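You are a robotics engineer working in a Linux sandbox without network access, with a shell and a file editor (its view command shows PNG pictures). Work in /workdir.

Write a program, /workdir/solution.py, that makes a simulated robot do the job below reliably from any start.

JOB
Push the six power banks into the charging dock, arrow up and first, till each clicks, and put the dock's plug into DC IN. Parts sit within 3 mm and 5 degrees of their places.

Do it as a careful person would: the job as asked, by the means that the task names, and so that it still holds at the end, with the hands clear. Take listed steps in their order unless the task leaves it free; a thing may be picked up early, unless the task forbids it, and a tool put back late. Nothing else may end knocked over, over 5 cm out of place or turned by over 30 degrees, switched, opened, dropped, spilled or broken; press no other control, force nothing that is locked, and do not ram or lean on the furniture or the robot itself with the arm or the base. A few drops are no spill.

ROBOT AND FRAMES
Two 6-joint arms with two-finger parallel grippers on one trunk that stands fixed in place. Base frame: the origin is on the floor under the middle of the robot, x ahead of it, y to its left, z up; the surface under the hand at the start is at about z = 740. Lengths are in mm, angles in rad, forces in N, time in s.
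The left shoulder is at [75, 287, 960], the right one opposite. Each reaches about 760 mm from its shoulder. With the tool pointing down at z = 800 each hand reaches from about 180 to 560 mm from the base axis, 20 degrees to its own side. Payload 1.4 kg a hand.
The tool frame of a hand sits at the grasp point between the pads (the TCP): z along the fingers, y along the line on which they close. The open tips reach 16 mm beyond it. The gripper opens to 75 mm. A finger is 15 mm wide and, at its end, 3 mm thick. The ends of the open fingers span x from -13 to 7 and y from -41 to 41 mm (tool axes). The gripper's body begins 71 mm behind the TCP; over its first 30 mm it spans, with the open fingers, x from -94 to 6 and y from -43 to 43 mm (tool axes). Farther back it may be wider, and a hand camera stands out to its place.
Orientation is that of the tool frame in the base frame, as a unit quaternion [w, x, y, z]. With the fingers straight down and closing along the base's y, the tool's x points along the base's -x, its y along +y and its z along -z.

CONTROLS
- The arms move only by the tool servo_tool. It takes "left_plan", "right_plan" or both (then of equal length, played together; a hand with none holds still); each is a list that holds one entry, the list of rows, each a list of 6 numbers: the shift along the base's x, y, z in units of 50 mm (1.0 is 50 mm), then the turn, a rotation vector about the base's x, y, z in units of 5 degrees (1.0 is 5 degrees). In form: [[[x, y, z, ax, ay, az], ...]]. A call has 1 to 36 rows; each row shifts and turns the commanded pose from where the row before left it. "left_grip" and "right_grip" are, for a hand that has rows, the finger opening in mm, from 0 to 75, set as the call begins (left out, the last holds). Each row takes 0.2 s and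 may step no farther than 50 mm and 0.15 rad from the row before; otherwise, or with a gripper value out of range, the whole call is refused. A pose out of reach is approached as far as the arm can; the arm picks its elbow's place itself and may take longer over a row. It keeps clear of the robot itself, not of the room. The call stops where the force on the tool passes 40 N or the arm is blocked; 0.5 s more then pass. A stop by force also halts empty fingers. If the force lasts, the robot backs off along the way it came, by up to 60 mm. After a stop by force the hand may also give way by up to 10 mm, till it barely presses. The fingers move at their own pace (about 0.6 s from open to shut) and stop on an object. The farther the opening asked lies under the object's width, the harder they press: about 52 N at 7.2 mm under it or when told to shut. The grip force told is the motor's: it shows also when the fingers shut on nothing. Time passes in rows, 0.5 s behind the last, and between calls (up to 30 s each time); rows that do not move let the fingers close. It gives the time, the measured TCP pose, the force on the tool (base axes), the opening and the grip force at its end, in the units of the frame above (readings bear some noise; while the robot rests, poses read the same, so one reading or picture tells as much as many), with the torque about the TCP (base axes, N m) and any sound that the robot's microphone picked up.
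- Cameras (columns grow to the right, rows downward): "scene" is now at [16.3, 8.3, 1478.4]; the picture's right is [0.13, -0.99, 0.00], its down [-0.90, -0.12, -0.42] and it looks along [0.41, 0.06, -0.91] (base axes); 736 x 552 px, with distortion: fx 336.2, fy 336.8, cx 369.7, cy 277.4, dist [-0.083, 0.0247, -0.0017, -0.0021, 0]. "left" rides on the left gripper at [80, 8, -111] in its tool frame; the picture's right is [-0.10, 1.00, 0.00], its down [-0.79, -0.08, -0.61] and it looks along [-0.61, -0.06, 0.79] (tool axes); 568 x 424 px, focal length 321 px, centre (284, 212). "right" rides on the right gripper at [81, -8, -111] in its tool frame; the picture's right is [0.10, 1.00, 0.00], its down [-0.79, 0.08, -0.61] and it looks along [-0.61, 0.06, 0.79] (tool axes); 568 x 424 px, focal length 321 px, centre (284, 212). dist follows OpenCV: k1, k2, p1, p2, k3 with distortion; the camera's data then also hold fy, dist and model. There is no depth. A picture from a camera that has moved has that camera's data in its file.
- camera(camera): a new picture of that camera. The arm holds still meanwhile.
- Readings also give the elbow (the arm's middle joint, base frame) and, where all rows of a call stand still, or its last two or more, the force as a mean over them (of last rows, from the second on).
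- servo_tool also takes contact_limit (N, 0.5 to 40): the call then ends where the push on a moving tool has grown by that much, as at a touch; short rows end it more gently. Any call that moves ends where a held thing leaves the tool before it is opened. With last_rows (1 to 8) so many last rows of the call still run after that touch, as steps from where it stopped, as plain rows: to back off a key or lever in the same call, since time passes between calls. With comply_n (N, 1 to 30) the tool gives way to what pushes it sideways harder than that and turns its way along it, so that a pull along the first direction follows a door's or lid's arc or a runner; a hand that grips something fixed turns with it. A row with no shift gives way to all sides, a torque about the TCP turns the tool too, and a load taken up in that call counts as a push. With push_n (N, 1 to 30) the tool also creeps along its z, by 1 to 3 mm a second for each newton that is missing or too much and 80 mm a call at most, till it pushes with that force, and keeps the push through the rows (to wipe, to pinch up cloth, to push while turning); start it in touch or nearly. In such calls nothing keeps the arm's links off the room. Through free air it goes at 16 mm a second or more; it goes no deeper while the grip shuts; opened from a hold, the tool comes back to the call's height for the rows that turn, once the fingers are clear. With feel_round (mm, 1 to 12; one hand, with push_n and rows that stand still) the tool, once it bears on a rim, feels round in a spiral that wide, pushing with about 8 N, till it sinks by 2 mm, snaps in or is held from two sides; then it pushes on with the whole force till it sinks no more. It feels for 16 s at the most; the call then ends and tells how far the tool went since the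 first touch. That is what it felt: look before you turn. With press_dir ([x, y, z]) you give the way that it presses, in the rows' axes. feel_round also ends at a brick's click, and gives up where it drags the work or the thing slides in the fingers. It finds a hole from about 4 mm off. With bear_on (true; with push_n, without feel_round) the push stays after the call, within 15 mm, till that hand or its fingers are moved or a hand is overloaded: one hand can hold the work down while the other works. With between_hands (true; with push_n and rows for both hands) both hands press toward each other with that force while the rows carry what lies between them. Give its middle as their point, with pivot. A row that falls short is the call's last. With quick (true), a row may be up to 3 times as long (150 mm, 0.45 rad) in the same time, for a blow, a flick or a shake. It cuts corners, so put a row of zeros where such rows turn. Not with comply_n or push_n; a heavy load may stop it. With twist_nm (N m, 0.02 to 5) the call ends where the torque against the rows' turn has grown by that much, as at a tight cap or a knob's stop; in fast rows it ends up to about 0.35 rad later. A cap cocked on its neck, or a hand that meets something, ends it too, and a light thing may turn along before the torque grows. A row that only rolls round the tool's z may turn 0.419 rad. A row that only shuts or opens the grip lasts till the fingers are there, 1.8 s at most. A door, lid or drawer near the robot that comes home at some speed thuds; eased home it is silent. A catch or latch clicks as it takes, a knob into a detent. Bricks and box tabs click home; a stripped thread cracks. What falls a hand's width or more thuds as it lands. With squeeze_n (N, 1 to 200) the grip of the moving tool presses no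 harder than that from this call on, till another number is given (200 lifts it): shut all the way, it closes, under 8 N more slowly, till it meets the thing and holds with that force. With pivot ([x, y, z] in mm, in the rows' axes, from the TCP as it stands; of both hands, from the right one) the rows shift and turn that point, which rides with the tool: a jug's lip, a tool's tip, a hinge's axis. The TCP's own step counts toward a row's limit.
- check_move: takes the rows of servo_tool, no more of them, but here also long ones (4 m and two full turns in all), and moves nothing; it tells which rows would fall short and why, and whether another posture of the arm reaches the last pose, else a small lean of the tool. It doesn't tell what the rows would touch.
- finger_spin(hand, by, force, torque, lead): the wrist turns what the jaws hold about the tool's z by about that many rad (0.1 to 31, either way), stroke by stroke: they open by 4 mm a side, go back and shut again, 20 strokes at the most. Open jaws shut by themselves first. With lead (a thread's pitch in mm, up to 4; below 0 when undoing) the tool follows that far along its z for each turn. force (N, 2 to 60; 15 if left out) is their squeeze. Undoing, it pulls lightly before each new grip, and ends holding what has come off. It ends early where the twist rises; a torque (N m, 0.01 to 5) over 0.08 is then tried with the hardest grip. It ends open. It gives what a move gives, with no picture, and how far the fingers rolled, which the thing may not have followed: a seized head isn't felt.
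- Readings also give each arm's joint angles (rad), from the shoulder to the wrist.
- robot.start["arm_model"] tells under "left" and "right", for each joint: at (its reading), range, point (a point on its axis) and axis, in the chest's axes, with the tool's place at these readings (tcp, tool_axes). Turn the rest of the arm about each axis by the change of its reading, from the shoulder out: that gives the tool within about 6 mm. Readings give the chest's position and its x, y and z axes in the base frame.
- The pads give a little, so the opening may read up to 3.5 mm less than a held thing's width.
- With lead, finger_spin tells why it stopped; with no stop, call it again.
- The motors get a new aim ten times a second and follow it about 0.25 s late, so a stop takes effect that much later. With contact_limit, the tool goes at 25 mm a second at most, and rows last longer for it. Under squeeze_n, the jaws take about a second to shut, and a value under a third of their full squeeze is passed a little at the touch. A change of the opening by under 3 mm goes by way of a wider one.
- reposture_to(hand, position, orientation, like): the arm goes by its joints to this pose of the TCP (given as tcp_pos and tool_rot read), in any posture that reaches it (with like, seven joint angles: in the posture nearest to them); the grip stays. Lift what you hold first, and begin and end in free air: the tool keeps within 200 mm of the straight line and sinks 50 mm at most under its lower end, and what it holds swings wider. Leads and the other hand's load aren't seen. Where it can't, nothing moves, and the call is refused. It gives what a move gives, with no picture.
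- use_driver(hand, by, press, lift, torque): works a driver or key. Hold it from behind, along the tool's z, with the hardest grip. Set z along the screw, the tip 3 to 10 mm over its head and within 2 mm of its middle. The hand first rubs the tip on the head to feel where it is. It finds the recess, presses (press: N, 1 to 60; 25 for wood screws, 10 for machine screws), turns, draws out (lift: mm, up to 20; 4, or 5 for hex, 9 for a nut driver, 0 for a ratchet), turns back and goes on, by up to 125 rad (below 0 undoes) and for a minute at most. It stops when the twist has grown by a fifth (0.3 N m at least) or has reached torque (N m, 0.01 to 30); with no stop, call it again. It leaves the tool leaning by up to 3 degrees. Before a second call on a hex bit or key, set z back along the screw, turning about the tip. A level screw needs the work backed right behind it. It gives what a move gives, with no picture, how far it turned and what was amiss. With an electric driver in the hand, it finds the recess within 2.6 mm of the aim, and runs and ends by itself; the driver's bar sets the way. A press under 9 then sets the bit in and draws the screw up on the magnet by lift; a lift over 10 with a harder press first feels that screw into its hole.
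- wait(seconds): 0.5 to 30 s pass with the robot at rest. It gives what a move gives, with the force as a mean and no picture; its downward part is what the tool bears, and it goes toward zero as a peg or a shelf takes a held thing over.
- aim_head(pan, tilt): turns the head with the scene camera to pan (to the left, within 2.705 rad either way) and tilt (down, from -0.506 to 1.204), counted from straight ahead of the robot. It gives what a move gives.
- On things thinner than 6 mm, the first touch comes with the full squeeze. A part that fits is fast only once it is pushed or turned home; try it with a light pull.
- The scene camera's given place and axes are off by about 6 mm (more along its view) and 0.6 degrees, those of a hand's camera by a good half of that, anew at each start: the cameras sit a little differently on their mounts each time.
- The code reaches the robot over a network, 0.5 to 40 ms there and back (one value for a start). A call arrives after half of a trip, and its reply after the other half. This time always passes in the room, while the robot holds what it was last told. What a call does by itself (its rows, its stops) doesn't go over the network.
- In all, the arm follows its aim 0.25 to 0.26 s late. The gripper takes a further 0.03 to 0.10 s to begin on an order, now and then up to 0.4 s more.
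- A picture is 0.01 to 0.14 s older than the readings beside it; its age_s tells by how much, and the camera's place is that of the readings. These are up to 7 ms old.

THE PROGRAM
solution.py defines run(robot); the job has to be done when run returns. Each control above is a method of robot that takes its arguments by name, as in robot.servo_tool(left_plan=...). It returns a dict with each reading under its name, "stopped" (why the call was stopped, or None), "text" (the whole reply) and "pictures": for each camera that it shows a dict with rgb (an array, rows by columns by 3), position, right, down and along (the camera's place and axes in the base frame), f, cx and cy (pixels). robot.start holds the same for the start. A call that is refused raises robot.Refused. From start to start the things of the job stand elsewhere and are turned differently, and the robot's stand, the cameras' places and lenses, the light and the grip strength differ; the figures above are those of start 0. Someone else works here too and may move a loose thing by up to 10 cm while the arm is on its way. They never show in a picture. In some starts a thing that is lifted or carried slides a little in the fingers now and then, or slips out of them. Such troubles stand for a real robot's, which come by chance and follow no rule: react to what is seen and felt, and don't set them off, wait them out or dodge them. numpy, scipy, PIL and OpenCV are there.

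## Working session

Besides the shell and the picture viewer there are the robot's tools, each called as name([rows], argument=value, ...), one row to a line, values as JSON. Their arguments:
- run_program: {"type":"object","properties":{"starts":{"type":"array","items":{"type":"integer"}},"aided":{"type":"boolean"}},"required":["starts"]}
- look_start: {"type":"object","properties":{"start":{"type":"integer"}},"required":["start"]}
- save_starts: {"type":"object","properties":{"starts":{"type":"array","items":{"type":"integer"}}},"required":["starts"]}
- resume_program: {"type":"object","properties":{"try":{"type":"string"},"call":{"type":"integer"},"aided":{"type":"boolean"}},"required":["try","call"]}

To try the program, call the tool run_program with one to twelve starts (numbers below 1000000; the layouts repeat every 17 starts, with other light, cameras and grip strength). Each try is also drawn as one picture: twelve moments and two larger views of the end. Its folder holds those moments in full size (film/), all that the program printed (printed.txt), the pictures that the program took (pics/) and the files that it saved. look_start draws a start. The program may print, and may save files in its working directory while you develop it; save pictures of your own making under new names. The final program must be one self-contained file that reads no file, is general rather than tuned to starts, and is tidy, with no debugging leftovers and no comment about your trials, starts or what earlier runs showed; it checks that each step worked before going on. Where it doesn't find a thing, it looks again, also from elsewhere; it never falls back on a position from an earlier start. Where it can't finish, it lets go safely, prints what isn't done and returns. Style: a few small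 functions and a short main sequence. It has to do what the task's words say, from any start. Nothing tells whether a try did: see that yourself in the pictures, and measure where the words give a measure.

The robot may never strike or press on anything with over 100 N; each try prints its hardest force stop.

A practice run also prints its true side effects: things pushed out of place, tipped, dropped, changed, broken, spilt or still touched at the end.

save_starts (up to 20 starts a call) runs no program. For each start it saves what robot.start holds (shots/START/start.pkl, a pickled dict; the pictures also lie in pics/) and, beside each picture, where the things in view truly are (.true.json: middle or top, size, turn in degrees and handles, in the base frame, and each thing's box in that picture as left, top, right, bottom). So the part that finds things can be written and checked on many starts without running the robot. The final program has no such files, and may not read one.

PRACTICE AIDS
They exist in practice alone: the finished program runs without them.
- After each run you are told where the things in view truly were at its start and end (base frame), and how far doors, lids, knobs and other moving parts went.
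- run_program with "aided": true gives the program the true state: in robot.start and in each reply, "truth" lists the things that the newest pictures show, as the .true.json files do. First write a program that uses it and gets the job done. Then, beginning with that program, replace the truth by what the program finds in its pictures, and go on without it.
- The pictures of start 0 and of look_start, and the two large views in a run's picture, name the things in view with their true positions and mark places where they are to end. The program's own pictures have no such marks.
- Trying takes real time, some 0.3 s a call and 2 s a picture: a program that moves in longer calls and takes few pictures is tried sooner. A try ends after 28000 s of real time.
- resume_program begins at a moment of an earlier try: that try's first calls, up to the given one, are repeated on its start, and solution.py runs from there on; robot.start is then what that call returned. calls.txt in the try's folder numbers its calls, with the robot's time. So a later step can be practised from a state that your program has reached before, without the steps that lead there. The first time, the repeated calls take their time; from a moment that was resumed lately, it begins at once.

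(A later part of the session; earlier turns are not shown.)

```bash
cd /workdir && cat tmp/dev8.py && cat src/c_motion.py
```

```text
VARIANTS = [dict(pitch=0, fz=0), dict(pitch=3, fz=0), dict(pitch=3, fz=-0.15), dict(pitch=0, fz=-0.15)]
RES = []


def plug_truth():
    t = [t for t in LOG[-1][2].get("truth", []) if "plug" in t["name"]]
    return (t[0]["centre"], t[0]["yaw"], t[0]["tilt"]) if t else None


def press2(hand, socket, force, fz):
    mouth, rows = hand.table.entering(socket, socket.part.nose), np.arange(36)
    ramp = np.interp(rows, [-1, 9, 30, 34], [0, 1, 1, 0])
    way = np.interp(rows, [12, 28], [0, np.clip(socket.part.depth - nose(hand, socket)[0], 5, 10)])
    phase, wiggle = np.radians(60) * rows, 2 * np.minimum(2 * ramp, 1)
    forces = np.c_[force * ramp, wiggle * np.sin(phase), wiggle * np.cos(phase) + fz * force * ramp] @ mouth[:3, :3].T
    axes, points, _ = linkage(hand.pose(), hand.side)
    angles = torques(axes, points, mouth[:3, 3], forces) / STIFFNESS[:, None]
    tools = bent(axes, points, angles) @ frame(*np.outer(mouth[:3, 0], way)) @ hand.pose()
    hand.servo(hand.belief.read(hand.name, tools), touching=True, contact_limit=28)
    say("press", force, nose(hand, socket), hand.reply[hand.name + "_ft_force"], (hand.reply["stopped"] or "")[:18])


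def cycle(robot, hands, socket, v):
    plan = next_plan(robot, hands, socket)
    hand = plan.hand
    if plan.spot is not None:
        return carry_out(plan, socket)
    take(plan)
    lift(hand)
    true_load = hand.load
    hand.load = hand.load._replace(pose=hand.load.pose @ frame(PLUG.nose, ry=v["pitch"]) @ frame(-PLUG.nose))
    hand.go(hand.carrying(frame(z=-11) @ hand.table.entering(socket, -15)))
    r = dict(v=v, dock=hand.belief.dock(), presses=[])
    RES.append(r)
    align(hand, socket, v.get("rise", 1), 0.8)
    r["aligned"] = nose(hand, socket), plug_truth()
    slide(hand, socket, 5, rise=v.get("rise", 1), pace=2)
    r["slid"] = nose(hand, socket)
    for force in (10, 13, 13, 16):
        if -2.5 < nose(hand, socket)[2] < 5 and not (hand.clicked and force != 13) and not (hand.clicked and len(r["presses"]) > 1):
            press2(hand, socket, force, v["fz"])
            r["presses"].append((hand.clicked, nose(hand, socket)))
    hand.look()
    r["end"] = plug_truth()
    say("RESULT", v, [p[0] for p in r["presses"]], r["aligned"][1], r["end"])
    for _ in range(4):
        if nose(hand, socket)[0] > -10:
            slide(hand, socket, -25, rise=0, pace=4)
    hand.clicked = False
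    put_down(hand, hand.source.pose if "home" not in KEEP else KEEP["home"])
    KEEP.setdefault("home", hand.source.pose)


def dev_run(robot):
    table = Table()
    hands = [Hand(robot, name, table) for name in SIDES]
    survey(robot, table, hands, BANK)
    ready = [hand for hand in hands[1:] if attempt(robot, teach, hand)]
    KEEP["res"] = RES
    socket = SOCKETS[-1]
    order = int(abs(robot.start["right_tcp_pos"][0] * 10)) % len(VARIANTS)
    for k in range(12):
        if not attempt(robot, cycle, robot, ready, socket, VARIANTS[(k + order) % len(VARIANTS)]):
            ready[0].clicked = False
            attempt(robot, recover, ready[0], socket, 0)
            ready[0].load = None
    park(*hands)
# ---------------------------------------------------------------- the table and the hands

def lies_flat(thing):
    return thing.pose[2, 3] < TABLE_Z + thing.part.size[2] / 2 + 4 and thing.pose[2, 2] > np.cos(np.radians(7))


def apart(thing, other):
    return norm((thing.pose - other.pose)[:2, 3])


class Table:
    """Where the dock stands, which parts lie loose or stick in sockets, and which sockets are done."""

    def __init__(self):
        self.belief, self.things, self.done = Belief(), [], set()
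        self.tried = []  # plans that came to nothing for the socket in hand

    def entering(self, socket, depth, state=None):
        """The pose of a part whose nose is that deep in the socket."""
        return self.belief.dock(state) @ frame(*socket.place) @ frame(depth - socket.part.nose)

    def loose(self, part):
        return [thing for thing in self.things if thing.part is part and thing.socket is None]

    def fitted(self, socket):
        return next((thing for thing in self.things if thing.socket is socket), None)

    def replace(self, old, new=None):
        self.things = [thing for thing in self.things if thing is not old] + [new] * (new is not None)

    def dock_box(self):
        return self.belief.dock() @ frame(*DOCK_SIZE * [0.5, 0, 0.5]), DOCK_SIZE

    def boxes(self, without=None):
        """Everything on the table that a hand must not meet."""
        if self.belief.first_dock is None:
            return [(frame(560, 0, TABLE_Z), np.array([440., 1100., 2 * DOCK_SIZE[2]]))]
        leaflet = (self.belief.dock() @ frame(260, 20, 133), np.array([200., 540., 266.]))
        parts = [(thing.pose, thing.part.size) for thing in self.things if thing is not without]
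        return [leaflet, self.dock_box()] + parts


class Hand:
    """One arm with its gripper and camera. Poses are true ones unless they are called read."""

    def __init__(self, robot, name, table):
        self.robot, self.name, self.side = robot, name, SIDES[name]
        self.table, self.belief = table, table.belief
        self.load, self.source = None, None  # what it holds, posed in the tool's frame, and as it lay before
        self.taught, self.clicked = False, False
        self.note(robot.start)

    def note(self, reply):
        w, x, y, z = reply[f"{self.name}_tool_rot"]
        self.read = frame(*reply[f"{self.name}_tcp_pos"], *Rotation.from_quat([x, y, z, w]).as_rotvec(degrees=True))
        self.aim, self.gap = self.read, reply[f"{self.name}_finger_gap"]

    def pose(self):
        return self.belief.true(self.name, self.read)

    def holds(self):
        return self.load is not None and self.gap > self.load.part.size[1] - 5

    def carrying(self, pose):
        """The tool's pose that brings the load to pose."""
        return pose @ inv(self.load.pose)

    def look(self):
        return View(self.name, self.robot.camera(camera=self.name)["pictures"][self.name], self.read)

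    def servo(self, reads, gap=None, touching=False, **options):
        """One call of servo_tool through these read poses. A touching arm stays bent toward the last of them."""
        rows = [(difference(a, b) / [50, 50, 50, 5, 5, 5]).tolist() for a, b in zip([self.aim, *reads], reads)]
        if gap is not None:
            options[f"{self.name}_grip"] = float(gap)
        before, reply = self.read, self.robot.servo_tool(**{f"{self.name}_plan": [rows]}, **options)
        self.note(reply)
        self.reply = reply  # DBG
        if touching and not reply["stopped"]:
            self.aim = reads[-1]
        self.belief.moved(self.name, distance(before, self.read))
        heard = str(reply.get("heard"))
        if "snap" in heard or "pop" in heard:  # a catch snaps as it takes and pops as it lets go
            self.clicked = heard.rfind("snap") > heard.rfind("pop")
        if self.load and not self.holds():
            raise Setback(f"the {self.load.part.name} has left the fingers")
        return reply

    def move(self, *goals, pace=20, **options):
        """Go straight from pose to pose; only a stop at a touch that was asked for is no setback."""
        reads, start = [], self.belief.true(self.name, self.aim)
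        for goal in goals:
            reads += list(self.belief.read(self.name, between(start, goal, pace, 6)))
            reads, start = reads + reads[-1:], goal
        for stretch in (reads[k:k + 36] for k in range(0, len(reads), 36)):
            reply = self.servo(stretch, **options)
            if reply["stopped"]:
                if "contact_limit" in options:
                    break
                raise Setback(f"the {self.name} arm was stopped: {reply['stopped']}")
            if distance(self.aim, stretch[-1]) > 28:
                if "out of reach" not in reply["text"]:  # something holds the arm back, so stop pushing at it
                    self.aim = stretch[-1]
                    self.servo(between(self.aim, self.read, 5, 2)[:36], contact_limit=8)
                raise Setback(f"the {self.name} arm falls short of its way")

    def grip(self, gap):
        self.servo([self.read] * 4, gap)

    def slack(self, tools, gap, boxes):
        """For each pose, the least room to the arm's limits, the table's top, the robot itself and the boxes."""
        reads, balls = self.belief.read(self.name, tools), hand_shape(gap, self.side)
        lowest = (put(tools, balls[:, :3])[..., 2] - 1.5 * balls[:, 3]).min(-1)
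        slack = np.minimum(2 * linkage(reads, self.side)[2], 10 * (lowest - TABLE_Z))
        for poses, obstacles in ((reads, ROBOT), (tools, boxes)):
            within = slack > 0
            slack[within] = np.minimum(slack[within], clearance(poses[within], balls, obstacles))
        return slack

    def go(self, goal, margin=12., gap=None):
        """Go to a pose by a short way that keeps the hand and its load clear of everything."""
        if gap is not None and gap < self.gap - 5:
            self.grip(gap)
        balls = hand_shape(max(self.gap, gap or 0), self.side)
        if self.load:
            balls = np.vstack([balls, part_shape(self.load.part, self.load.pose)])
        boxes = self.table.boxes() + [(frame(400, 0, TABLE_Z - 50), np.array([2000., 2000., 100.]))]

        def slack(tools):
            reads = self.belief.read(self.name, tools)
            own = [margin - 3 + linkage(reads, self.side)[2], clearance(reads, balls, ROBOT)]
            return np.array(own + [clearance(tools, balls, [box]) for box in boxes]).T

        for margin, pace in ((margin, 20 if self.load else 32), (0.7 * margin, 14), (0.5 * margin, 10)):
            way = route(self.pose(), goal, slack, margin)
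            if way:
                return self.move(*way, pace=pace, gap=gap)
        raise Setback("there is no free way")


def route(start, goal, slack, margin):
    """Poses that lead from start to goal with margin to spare at each obstacle, or None.

    Near an end, less will do for the obstacles that are close to it. Two trees of straight ways grow
    from the ends toward random poses, and toward each other.
    """
    ends = np.array([start, goal])
    at_ends, line = np.minimum(slack(ends), margin), [start, *between(start, goal, 20, 8)]

    def toward(a, b):
        tools = between(a, b, 12, 4)
        away = norm(tools[:, None, :3, 3] - ends[:, :3, 3], axis=-1, keepdims=True)
        free = (slack(tools) >= np.minimum((at_ends - 1.5 + 0.15 * away).min(1), margin)).all(1)
        return list(tools[:np.append(free, False).argmin()]), free.all()

    def grow(tree, target):
        path = tree[distance(target, np.array([path[-1] for path in tree])).argmin()]
        steps, arrived = toward(path[-1], target)
        tree += [path + steps[:k] for k in range(len(steps), 0, -4)]
        return path + steps, arrived

    def tightened(path):
        way, k = [path[0]], 0
        while k < len(path) - 1:
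            k = next((j for j in range(len(path) - 1, k, -2) if toward(path[k], path[j])[1]), k + 1)
            way.append(path[k])
        for k in range(1, len(way) - 1):
            chord = between(way[k - 1], way[k + 1], 12, 4)
            nearer = between(way[k], chord[distance(way[k], chord).argmin()], 10, 6)[::-1]
            way[k] = next((p for p in nearer if toward(way[k - 1], p)[1] and toward(p, way[k + 1])[1]), way[k])
        return way

    if toward(start, goal)[1]:
        return [goal]
    trees = [[start]], [[goal]]
    for k in range(300):
        near, step = line[RANDOM.integers(len(line))], RANDOM.normal(size=6) * min(25 + 5 * k, 60 + k / 2)
        target = frame(*near[:3, 3] + (step[0] / 2, step[1] / 2, abs(step[2]) / 2), *step[3:] * (0.05, 0.1, 0.6))
        one, _ = grow(trees[k % 2], target @ frame(*-near[:3, 3]) @ near)
        other, met = grow(trees[1 - k % 2], one[-1])
        if met:
            back = tightened((one + other[-2::-1])[::1 if k % 2 else -1])[::-1]
            return tightened([start] + [p for a, b in zip(back, back[1:]) for p in between(a, b, 12, 4)])[1:]
    return None


# ---------------------------------------------------------------- plans

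# Tool poses in a part's frame: as the fingers come down, and once they hold it (they squeeze the plug straight).
Grasp = namedtuple("Grasp", "taking holding awkward")
# A hand takes a thing to its socket or, if a spot is given, to that spot; with no holding pose it drags it there.
Plan = namedtuple("Plan", "score hand thing grasp spot", defaults=[None] * 4)
PAD = np.array([-2., 0., 10.])
LINE_OF_SIGHT = np.linspace((80, 0, -111, 0), (15, 0, 44, 0), 20)  # from a hand's camera to what the fingers hover over
BEFORE, PART_WAY = -8., 36.  # depths of a nose: safely before its socket, and so far in that a bank stays there


def all_grasps(part, alongs, skews):
    along, skew, tilt, turn, roll = grid(alongs, skews, np.arange(0, 43, 3.5), [0, 180], [0, -8, 8]).T
    height = 2.5 + 6 * np.cos(np.radians(tilt)) + 7.6 * np.sin(np.radians(tilt)) - part.size[2] / 2
    rise = np.abs(np.sin(np.radians(roll))) * part.opening / 2
    taking = frame(along, 0, height + rise) @ stance(tilt, turn + skew, roll) @ frame(*-PAD)
    straight = frame(along, 0, height + rise / 4) @ stance(tilt, turn) @ frame(*-PAD)
    awkward = 0.1 * np.abs(tilt - 32) + 0.4 * np.abs(roll) + 0.3 * np.abs(skew) + 0.03 * np.abs(along) + turn / 180
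    awkward += 2 * (tilt < 5) * (along < -30)  # the gripper would hide the dock's marks
    return Grasp(taking, straight if part is PLUG else taking, awkward)


GRASPS = {BANK.name: all_grasps(BANK, [-40, -35, -28, -20, -10, 0, 10, 20, 30], [0]),
          PLUG.name: all_grasps(PLUG, [-6, -3, 0], [0, -15, 15])}


def room_at(hand, thing, poses, gap=None, room=10.):
    """For each grasp, the least room of the hand with the thing at these poses; gap is given when taking it."""
    grasps, boxes = GRASPS[thing.part.name], hand.table.boxes(without=thing)
    room, tools = room + 0 * grasps.awkward, grasps.taking if gap else grasps.holding
    for pose in poses:
        roomy = room > 2.5
        if roomy.any():
            slack = hand.slack(pose @ tools[roomy], gap or thing.part.size[1] + 10, boxes)
            room[roomy] = np.minimum(room[roomy], slack)
    return np.where(room > 2.5, room, -np.inf)


def room_on_table(hand, thing, pose, room=10.):
    """For each grasp, the room to take a thing; none if the robot's base would hide it from the hand's camera."""
    above = frame(z=28) @ pose
    reads = hand.belief.read(hand.name, above @ GRASPS[thing.part.name].taking)
    room = np.where(clearance(reads, LINE_OF_SIGHT, [ROBOT_BASE]) > 3, room, -np.inf)
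    return room_at(hand, thing, [pose, above], thing.part.opening, room)


def rooms_at_socket(hands, thing, socket):
    """Hands with their room for each grasp, going all the way in (which earns a bonus) or part of it."""
    for before in (BEFORE, -2):
        rooms = [(hand, room_at(hand, thing, [hand.table.entering(socket, d) for d in (depth, before)]), bonus)
                 for hand in hands for depth, bonus in ((thing.part.depth, 3), (min(PART_WAY, thing.part.depth), 0))]
        if max(room.max() for _, room, _ in rooms) > 0:
            return rooms
    raise Setback(f"no hand has room at {socket.name}")


def in_vain(hand, thing, takings, within):
    """For each way of taking a thing, how much speaks against it from plans that came to nothing."""
    return sum(2 * (distance(plan.thing.pose, thing.pose) < 30)
               + (plan.hand is hand) * (0.5 + (distance(plan.grasp.taking, takings) < within))
               for plan in hand.table.tried)


def best_grasp(hand, thing, room):
    """The roomiest and least awkward grasp."""
    grasps = GRASPS[thing.part.name]
    score = room - grasps.awkward - in_vain(hand, thing, grasps.taking, 15)
    k = score.argmax()
    return Plan(score[k], hand, thing, Grasp(*(column[k] for column in grasps)))


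def best(plans):
    return max([Plan(-np.inf), *plans], key=lambda plan: plan.score)


def plan_fitting(thing, pose, rooms):
    """The best way to take a thing from a pose on the table straight to its socket."""
    return best(best_grasp(hand, thing, room_on_table(hand, thing, pose, room) + bonus) for hand, room, bonus in rooms)


def free_spots(table, thing):
    """Free places for a thing on the table before the dock, the nearest and straightest first."""
    x, y, turn = grid([-90, -130, -170, -210], np.arange(-175, 211, 35), [0, -25, 25, -50, 50]).T
    spots = table.belief.dock() @ frame(x, y, thing.part.size[2] / 2, rz=turn)
    free = clearance(spots, part_shape(thing.part, np.eye(4)), table.boxes(without=thing)) > 22
    cost = norm(spots[:, :3, 3] - thing.pose[:3, 3], axis=1) + 3 * np.abs(turn)
    return [spots[k] for k in cost.argsort() if free[k] and spots[k, 0, 3] > 280]


def plan_relay(hands, thing, rooms):
    """The best way to move a thing to a spot from which it can be taken to its socket."""
    takers, found = [(hand, room_on_table(hand, thing, thing.pose)) for hand in hands], Plan(-np.inf)
    for spot in free_spots(hands[0].table, thing):
        plan = best(best_grasp(hand, thing, room_at(hand, thing, [spot, frame(z=25) @ spot], room=room))
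                    for hand, room in takers)
        if plan.score > found.score + 1:
            score = min(plan.score, plan_fitting(thing, spot, rooms).score - 3, 6)
            found = best([found, plan._replace(score=score, spot=spot)])
        if found.score > 5:
            break
    return found


def plan_drag(hands, thing):
    """The best way to drag a thing into the open with the shut fingers on its top."""
    table, balls = hands[0].table, part_shape(thing.part, np.eye(4))
    boxes = table.boxes(without=thing)
    hemmed = boxes + [(frame(z=-70) @ ROBOT_BASE[0], ROBOT_BASE[1])]
    tilt, yaw, roll = grid([0, -20, 20, 35], np.arange(0, 360, 20), [0, -20, 20]).T
    tools = frame(z=thing.part.size[2] / 2) @ stance(tilt, yaw, roll) @ frame(z=-16)
    middle, plans = put(table.belief.dock(), [-120, 0, 0]), []
    for angle in np.radians(np.arange(0, 360, 22.5)):
        way = frame(*np.outer([np.cos(angle), np.sin(angle)], np.arange(0, 51, 10))) @ thing.pose
        free = clearance(way, balls, hemmed)
        gain = min(free[-1], 40) + 5 * min(free.min() - min(free[0], 5), 0) - 0.2 * norm(way[-1, :3, 3] - middle)
        for hand in hands:
            room = np.min([hand.slack(p @ tools, 0, boxes) for p in (frame(z=45) @ way[0], way[0], way[-1])], axis=0)
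            against = 0.1 * (np.abs(tilt) + np.abs(roll)) + 6 * in_vain(hand, thing, tools, 110)
            score = np.where(room > 4, gain + np.minimum(room, 15) - against, -np.inf)
            plans.append(Plan(score.max(), hand, thing, Grasp(tools[score.argmax()], None, 0), way[-1]))
    return best(plans)


def choose(hands, socket):
    """The next move for a socket. Banks that lean or lie close to the dock go first, while there is room."""
    table, balls = hands[0].table, part_shape(socket.part, np.eye(4))

    def from_dock(thing):
        return clearance(thing.pose[None], balls, [table.dock_box()])[0] if lies_flat(thing) else -99

    things = sorted(table.loose(socket.part), key=from_dock)
    if not things:
        raise Setback(f"no {socket.part.name} is in sight")
    plan, rooms = Plan(-np.inf), rooms_at_socket(hands, things[0], socket)
    for group, enough in [([thing], 0) for thing in things if from_dock(thing) < 75] + [(things, 4)]:
        plan = best([plan] + [plan_fitting(thing, thing.pose, rooms) for thing in group])
        if plan.score < enough:
            plan = best([plan] + [plan_relay(hands, thing, rooms) for thing in group])
        if plan.score >= enough or not lies_flat(group[0]):
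            break
    if plan.score < (-1 if lies_flat(things[0]) else -6):
        plan = next((drag for drag in (plan_drag(hands, thing) for thing in things) if drag.hand), plan)
    if plan.hand is None:
        raise Setback(f"no {socket.part.name} is within reach")
    return plan
```

```bash
cd /workdir && cat src/a_geometry.py && cat src/dev_tail.py && cat build.py && cat tmp/ed.py
```

```text
"""Load six power banks into the charging dock and put the dock's plug into DC IN.

Lengths are in mm and angles in degrees. Poses are 4x4 matrices. The dock's frame has its origin at
the middle of its front foot, x into the slots and z up; a part's x points the way it goes in.
"""
import itertools
from collections import namedtuple

import cv2
import numpy as np
from numpy.linalg import inv, norm
from scipy.linalg import block_diag
from scipy.ndimage import map_coordinates
from scipy.spatial.transform import Rotation

# ---------------------------------------------------------------- shapes

SIGNS = np.array(list(itertools.product((-1, 1), repeat=3)))
UP = np.array([0., 0., 1.])
RANDOM = np.random.default_rng(0)
TABLE_Z = 740.
DOCK_SIZE = np.array([100., 290., 116.])
LABEL_SIZE = np.array([82., 272., 0.])
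SLOTS = [np.array([0., y, z]) for z in (34., 82.) for y in (100., 22., -56.)]
JACK = np.array([0., -122., 58.])
SIDES = {"left": 1, "right": -1}
STIFFNESS = np.array([2000., 2000., 2000., 210., 240., 200.])  # N mm a degree, from shoulder to wrist
# A finger from its end upward, in tool axes: z, least x, most x, thickness.
FINGER = np.array([(16, -5.2, 5.6, 2.6), (10, -10.7, 5.6, 3.7), (-11, -28, 6.2, 7), (-22, -39, 7, 12),
                   (-39, -57, 8, 19), (-52, -96, 9, 26), (-70, -96, 9, 28)])

# nose: from the middle to the leading end; depth: how far that goes in; opening: of the fingers round it.
Part = namedtuple("Part", "name size rounding nose depth opening")
BANK = Part("power bank", np.array([104., 52., 18.]), 2.5, 52., 67., 63.)
PLUG = Part("plug", np.array([27., 13.3, 13.3]), 2.0, 23.5, 10., 32.)
Thing = namedtuple("Thing", "part pose socket", defaults=[None])
Socket = namedtuple("Socket", "name part place")
SOCKETS = [Socket(f"slot {k + 1}", BANK, slot) for k, slot in enumerate(SLOTS)] + [Socket("DC IN", PLUG, JACK)]


class Setback(Exception):
    """A step did not work; the job may go on from a new look at the table."""


# ---------------------------------------------------------------- poses

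def frame(x=0., y=0., z=0., rx=0., ry=0., rz=0.):
    """The pose with this position and this rotation vector; lists of numbers give lists of poses."""
    numbers = np.array(np.broadcast_arrays(x, y, z, rx, ry, rz), float).T
    pose = np.tile(np.eye(4), numbers.shape[:-1] + (1, 1))
    pose[..., :3, :3] = Rotation.from_rotvec(np.radians(numbers[..., 3:])).as_matrix()
    pose[..., :3, 3] = numbers[..., :3]
    return pose


def twist(pose):
    """The six numbers from which frame() makes this pose."""
    return np.concatenate([pose[..., :3, 3], Rotation.from_matrix(pose[..., :3, :3]).as_rotvec(degrees=True)], -1)


def put(pose, points):
    return np.asarray(points, float) @ np.swapaxes(pose[..., :3, :3], -1, -2) + (
        pose[:3, 3] if pose.ndim == 2 else pose[:, None, :3, 3])


def unit(vectors):
    return vectors / (norm(vectors, axis=-1, keepdims=True) + 1e-12)


def dot(a, b):
    return (a * b).sum(-1)


def heading(pose):
    return np.degrees(np.arctan2(pose[1, 0], pose[0, 0]))


def stance(tilt, yaw=0., roll=0.):
    """The tool with its fingers down, leaning ahead by tilt."""
    return frame(rz=yaw) @ frame(rx=roll) @ frame(ry=-tilt) @ np.diag([-1., 1., -1., 1.])


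def difference(a, b):
    """Shift and turn from pose a to pose b, in base axes."""
    return np.r_[b[:3, 3] - a[:3, 3], twist(b @ inv(a))[3:]]


def distance(a, b):
    step = twist(inv(a) @ b)
    return norm(step[..., :3], axis=-1) + 2.5 * norm(step[..., 3:], axis=-1)


def between(a, b, shift, turn):
    """The poses after a on the straight way to b, at most so far apart."""
    step = difference(a, b)
    count = int(np.ceil(max(norm(step[:3]) / shift, norm(step[3:]) / turn, 1)))
    return frame(*a[:3, 3]) @ frame(*np.outer(step, np.arange(1, count + 1) / count)) @ frame(*-a[:3, 3]) @ a


def grid(*axes):
    return np.stack(np.meshgrid(*axes, indexing="ij"), -1).reshape(-1, len(axes)).astype(float)


# ---------------------------------------------------------------- the arm

ROBOT_BASE = (frame(39, 0, 830), np.array([236., 860., 60.]))
ROBOT = [ROBOT_BASE] + [(frame(55, 300 * side, 960), np.array([130., 140., 220.])) for side in SIDES.values()]


def linkage(tool, side):
    """Joint axes, points on them, and the room left to the arm's limits, for tool poses."""
    x, z, tcp = tool[..., :3, 0], tool[..., :3, 2], tool[..., :3, 3]
    foot = np.array([60., 300. * side, 960.]) + 0 * tcp
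    wrist = tcp - 166.3 * z - 44. * x
    out = unit((wrist - foot) * [1, 1, 0])
    across = np.cross(UP, out)
    link = unit(z - dot(z, across)[..., None] * across)
    swivel = np.cross(link, across)
    shoulder, knuckle = foot + 20. * out, wrist - 74. * link
    upper, fore, span = 264., 252.2, norm(knuckle - shoulder, axis=-1)

    def pitch(v):
        return np.arctan2(v[..., 2], dot(v, out))

    rise = pitch(knuckle - shoulder) + np.arccos(np.clip(
        (upper ** 2 + span ** 2 - fore ** 2) / (2 * upper * span), -1, 1))
    elbow = shoulder + upper * (np.cos(rise)[..., None] * out + np.sin(rise)[..., None] * UP)
    bend = pitch(knuckle - elbow) - 0.24 - pitch(link)
    roll = np.arccos(np.clip(-dot(x, swivel), -1, 1))
    room = np.min([(upper + fore - span) / 1.5, (span - 120) / 1.5,
                   np.degrees(1.536 - np.abs(bend)), np.degrees(2.059 - roll)], axis=0)
    return [UP + 0 * out, across, across, across, swivel, z], [foot, shoulder, elbow, knuckle, wrist, wrist], room


def torques(axes, points, place, force):
    return [dot(np.cross(place - point, force), axis) for axis, point in zip(axes, points)]


def bent(axes, points, angles):
    """The motion of the tool when the joints turn by these angles."""
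    total = np.eye(4)
    for axis, point, angle in zip(axes, points, angles):
        turn = frame(0, 0, 0, *(axis * angle[..., None]).T)
        turn[..., :3, 3] = point - dot(turn[..., :3, :3], point[..., None, :])
        total = total @ turn
    return total


def hand_shape(gap, side):
    """Balls (x, y, z, radius in tool axes) that cover the fingers, the gripper and its camera."""
    balls = []
    for z in np.r_[FINGER[:, 0], 0, -30, -45]:
        least, most, thick = (np.interp(-z, -FINGER[:, 0], FINGER[:, i]) for i in (1, 2, 3))
        ys = [s * (gap / 2 + t) for s in (1, -1) for t in (0, thick)]
        balls.append(grid(np.linspace(least, most, int((most - least) / 14) + 2), ys, [z], [0]))
    balls.append(grid(np.linspace(-85, -5, 5), np.linspace(-36, 36, 5), [-85], [14]))
    balls.append(grid([-44], [0], [-115, -140, -170], [40]))
    balls.append(grid([15, 30, 45, 60], [8 * side], [-125], [8]))
    balls.append(grid([86], [8 * side], [-123], [21]))
    return np.vstack(balls)


def part_shape(part, grip):
    """Balls that cover a part which sits at grip in the tool's frame."""
    half = part.size / 2 - 4
    centres = grid(*(np.linspace(-h, h, int(h / 7) + 2) for h in half))
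    return np.c_[put(grip, centres), np.full(len(centres), 4.)]


def clearance(tools, balls, boxes):
    """For each tool pose, the least distance between balls that ride on it and boxes (pose, size)."""
    least = np.full(len(tools), np.inf)
    for pose, size in boxes:
        beyond = np.abs(put(inv(pose) @ tools, balls[:, :3])) - size / 2
        outside = np.maximum(beyond, 0)
        apart = np.sqrt(dot(outside, outside)) + np.minimum(beyond.max(-1), 0) - balls[:, 3]
        least = np.minimum(least, apart.min(-1))
    return least




# ---- dev wrapper
import pickle, traceback, time
np.set_printoptions(precision=2, suppress=True, linewidth=200)
DEBUG, LOG, NOTES = [], [], []


def say(*a):
    NOTES.append(f"[{len(LOG) - 1}] " + " ".join(f"{x:.2f}" if isinstance(x, float) else str(x) for x in a))


class Logged:
    def __init__(self, robot):
        self.robot, self.start, self.Refused = robot, robot.start, robot.Refused
        LOG.append(("start", {}, robot.start))

    def __getattr__(self, name):
        def call(**k):
            r = getattr(self.robot, name)(**k)
            for d in DEBUG:
                d.setdefault("call", len(LOG) - 1)
            LOG.append((name, k, {a: b for a, b in r.items() if a != "pictures" or name == "camera"}))
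            if r.get("stopped"):
                say("STOP", r["stopped"][:110])
            if r.get("heard"):
                say("HEARD", r["heard"])
            return r
        return call


_run = globals().get("dev_run") or run


def run(robot):
    try:
        _run(Logged(robot))
    except Exception:
        say(traceback.format_exc())
        print(traceback.format_exc()[-600:])
    finally:
        if "truth" in LOG[-1][2]:
            print([(t["name"][-4:], t.get("tilt"), t.get("foot_top_z")) for t in LOG[-1][2]["truth"] if "tilt" in t])
        for d in DEBUG:
            d.setdefault("call", len(LOG) - 1)
        light = [dict(call=d["call"], kind=d["kind"], seen=d["seen"], jump=d["jump"], error=d["error"],
                      pixels=d["m"].pixels, points=d["m"].points, sought=d["m"].sought) for d in DEBUG]
        for _, _, r in LOG[1:]:
            for p in r.get("pictures", {}).values():
                p.pop("rgb", None)
        pickle.dump((LOG, light, KEEP), open("log.pkl", "wb"))
        open("notes.txt", "w").write("\n".join(NOTES) + "\n")


KEEP = {}
import sys,glob
src="".join(open(f).read() for f in sorted(glob.glob('/workdir/src/[a-e]_*.py')))
if sys.argv[1:]==['final']:
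    out="".join(l for l in src.splitlines(True) if '# DBG' not in l).rstrip()+"\n"
else:
    out=src+"".join(open(f).read() for f in sys.argv[1:])+open('/workdir/src/dev_tail.py').read()
open('/workdir/solution.py','w').write(out)
def sub(f,a,b,n=1):
    s=open(f).read();assert s.count(a)==n,(f,a,s.count(a));open(f,'w').write(s.replace(a,b))
A,B,C,D=('/workdir/src/'+x for x in('a_geometry.py','b_vision.py','c_motion.py','d_job.py'))
```

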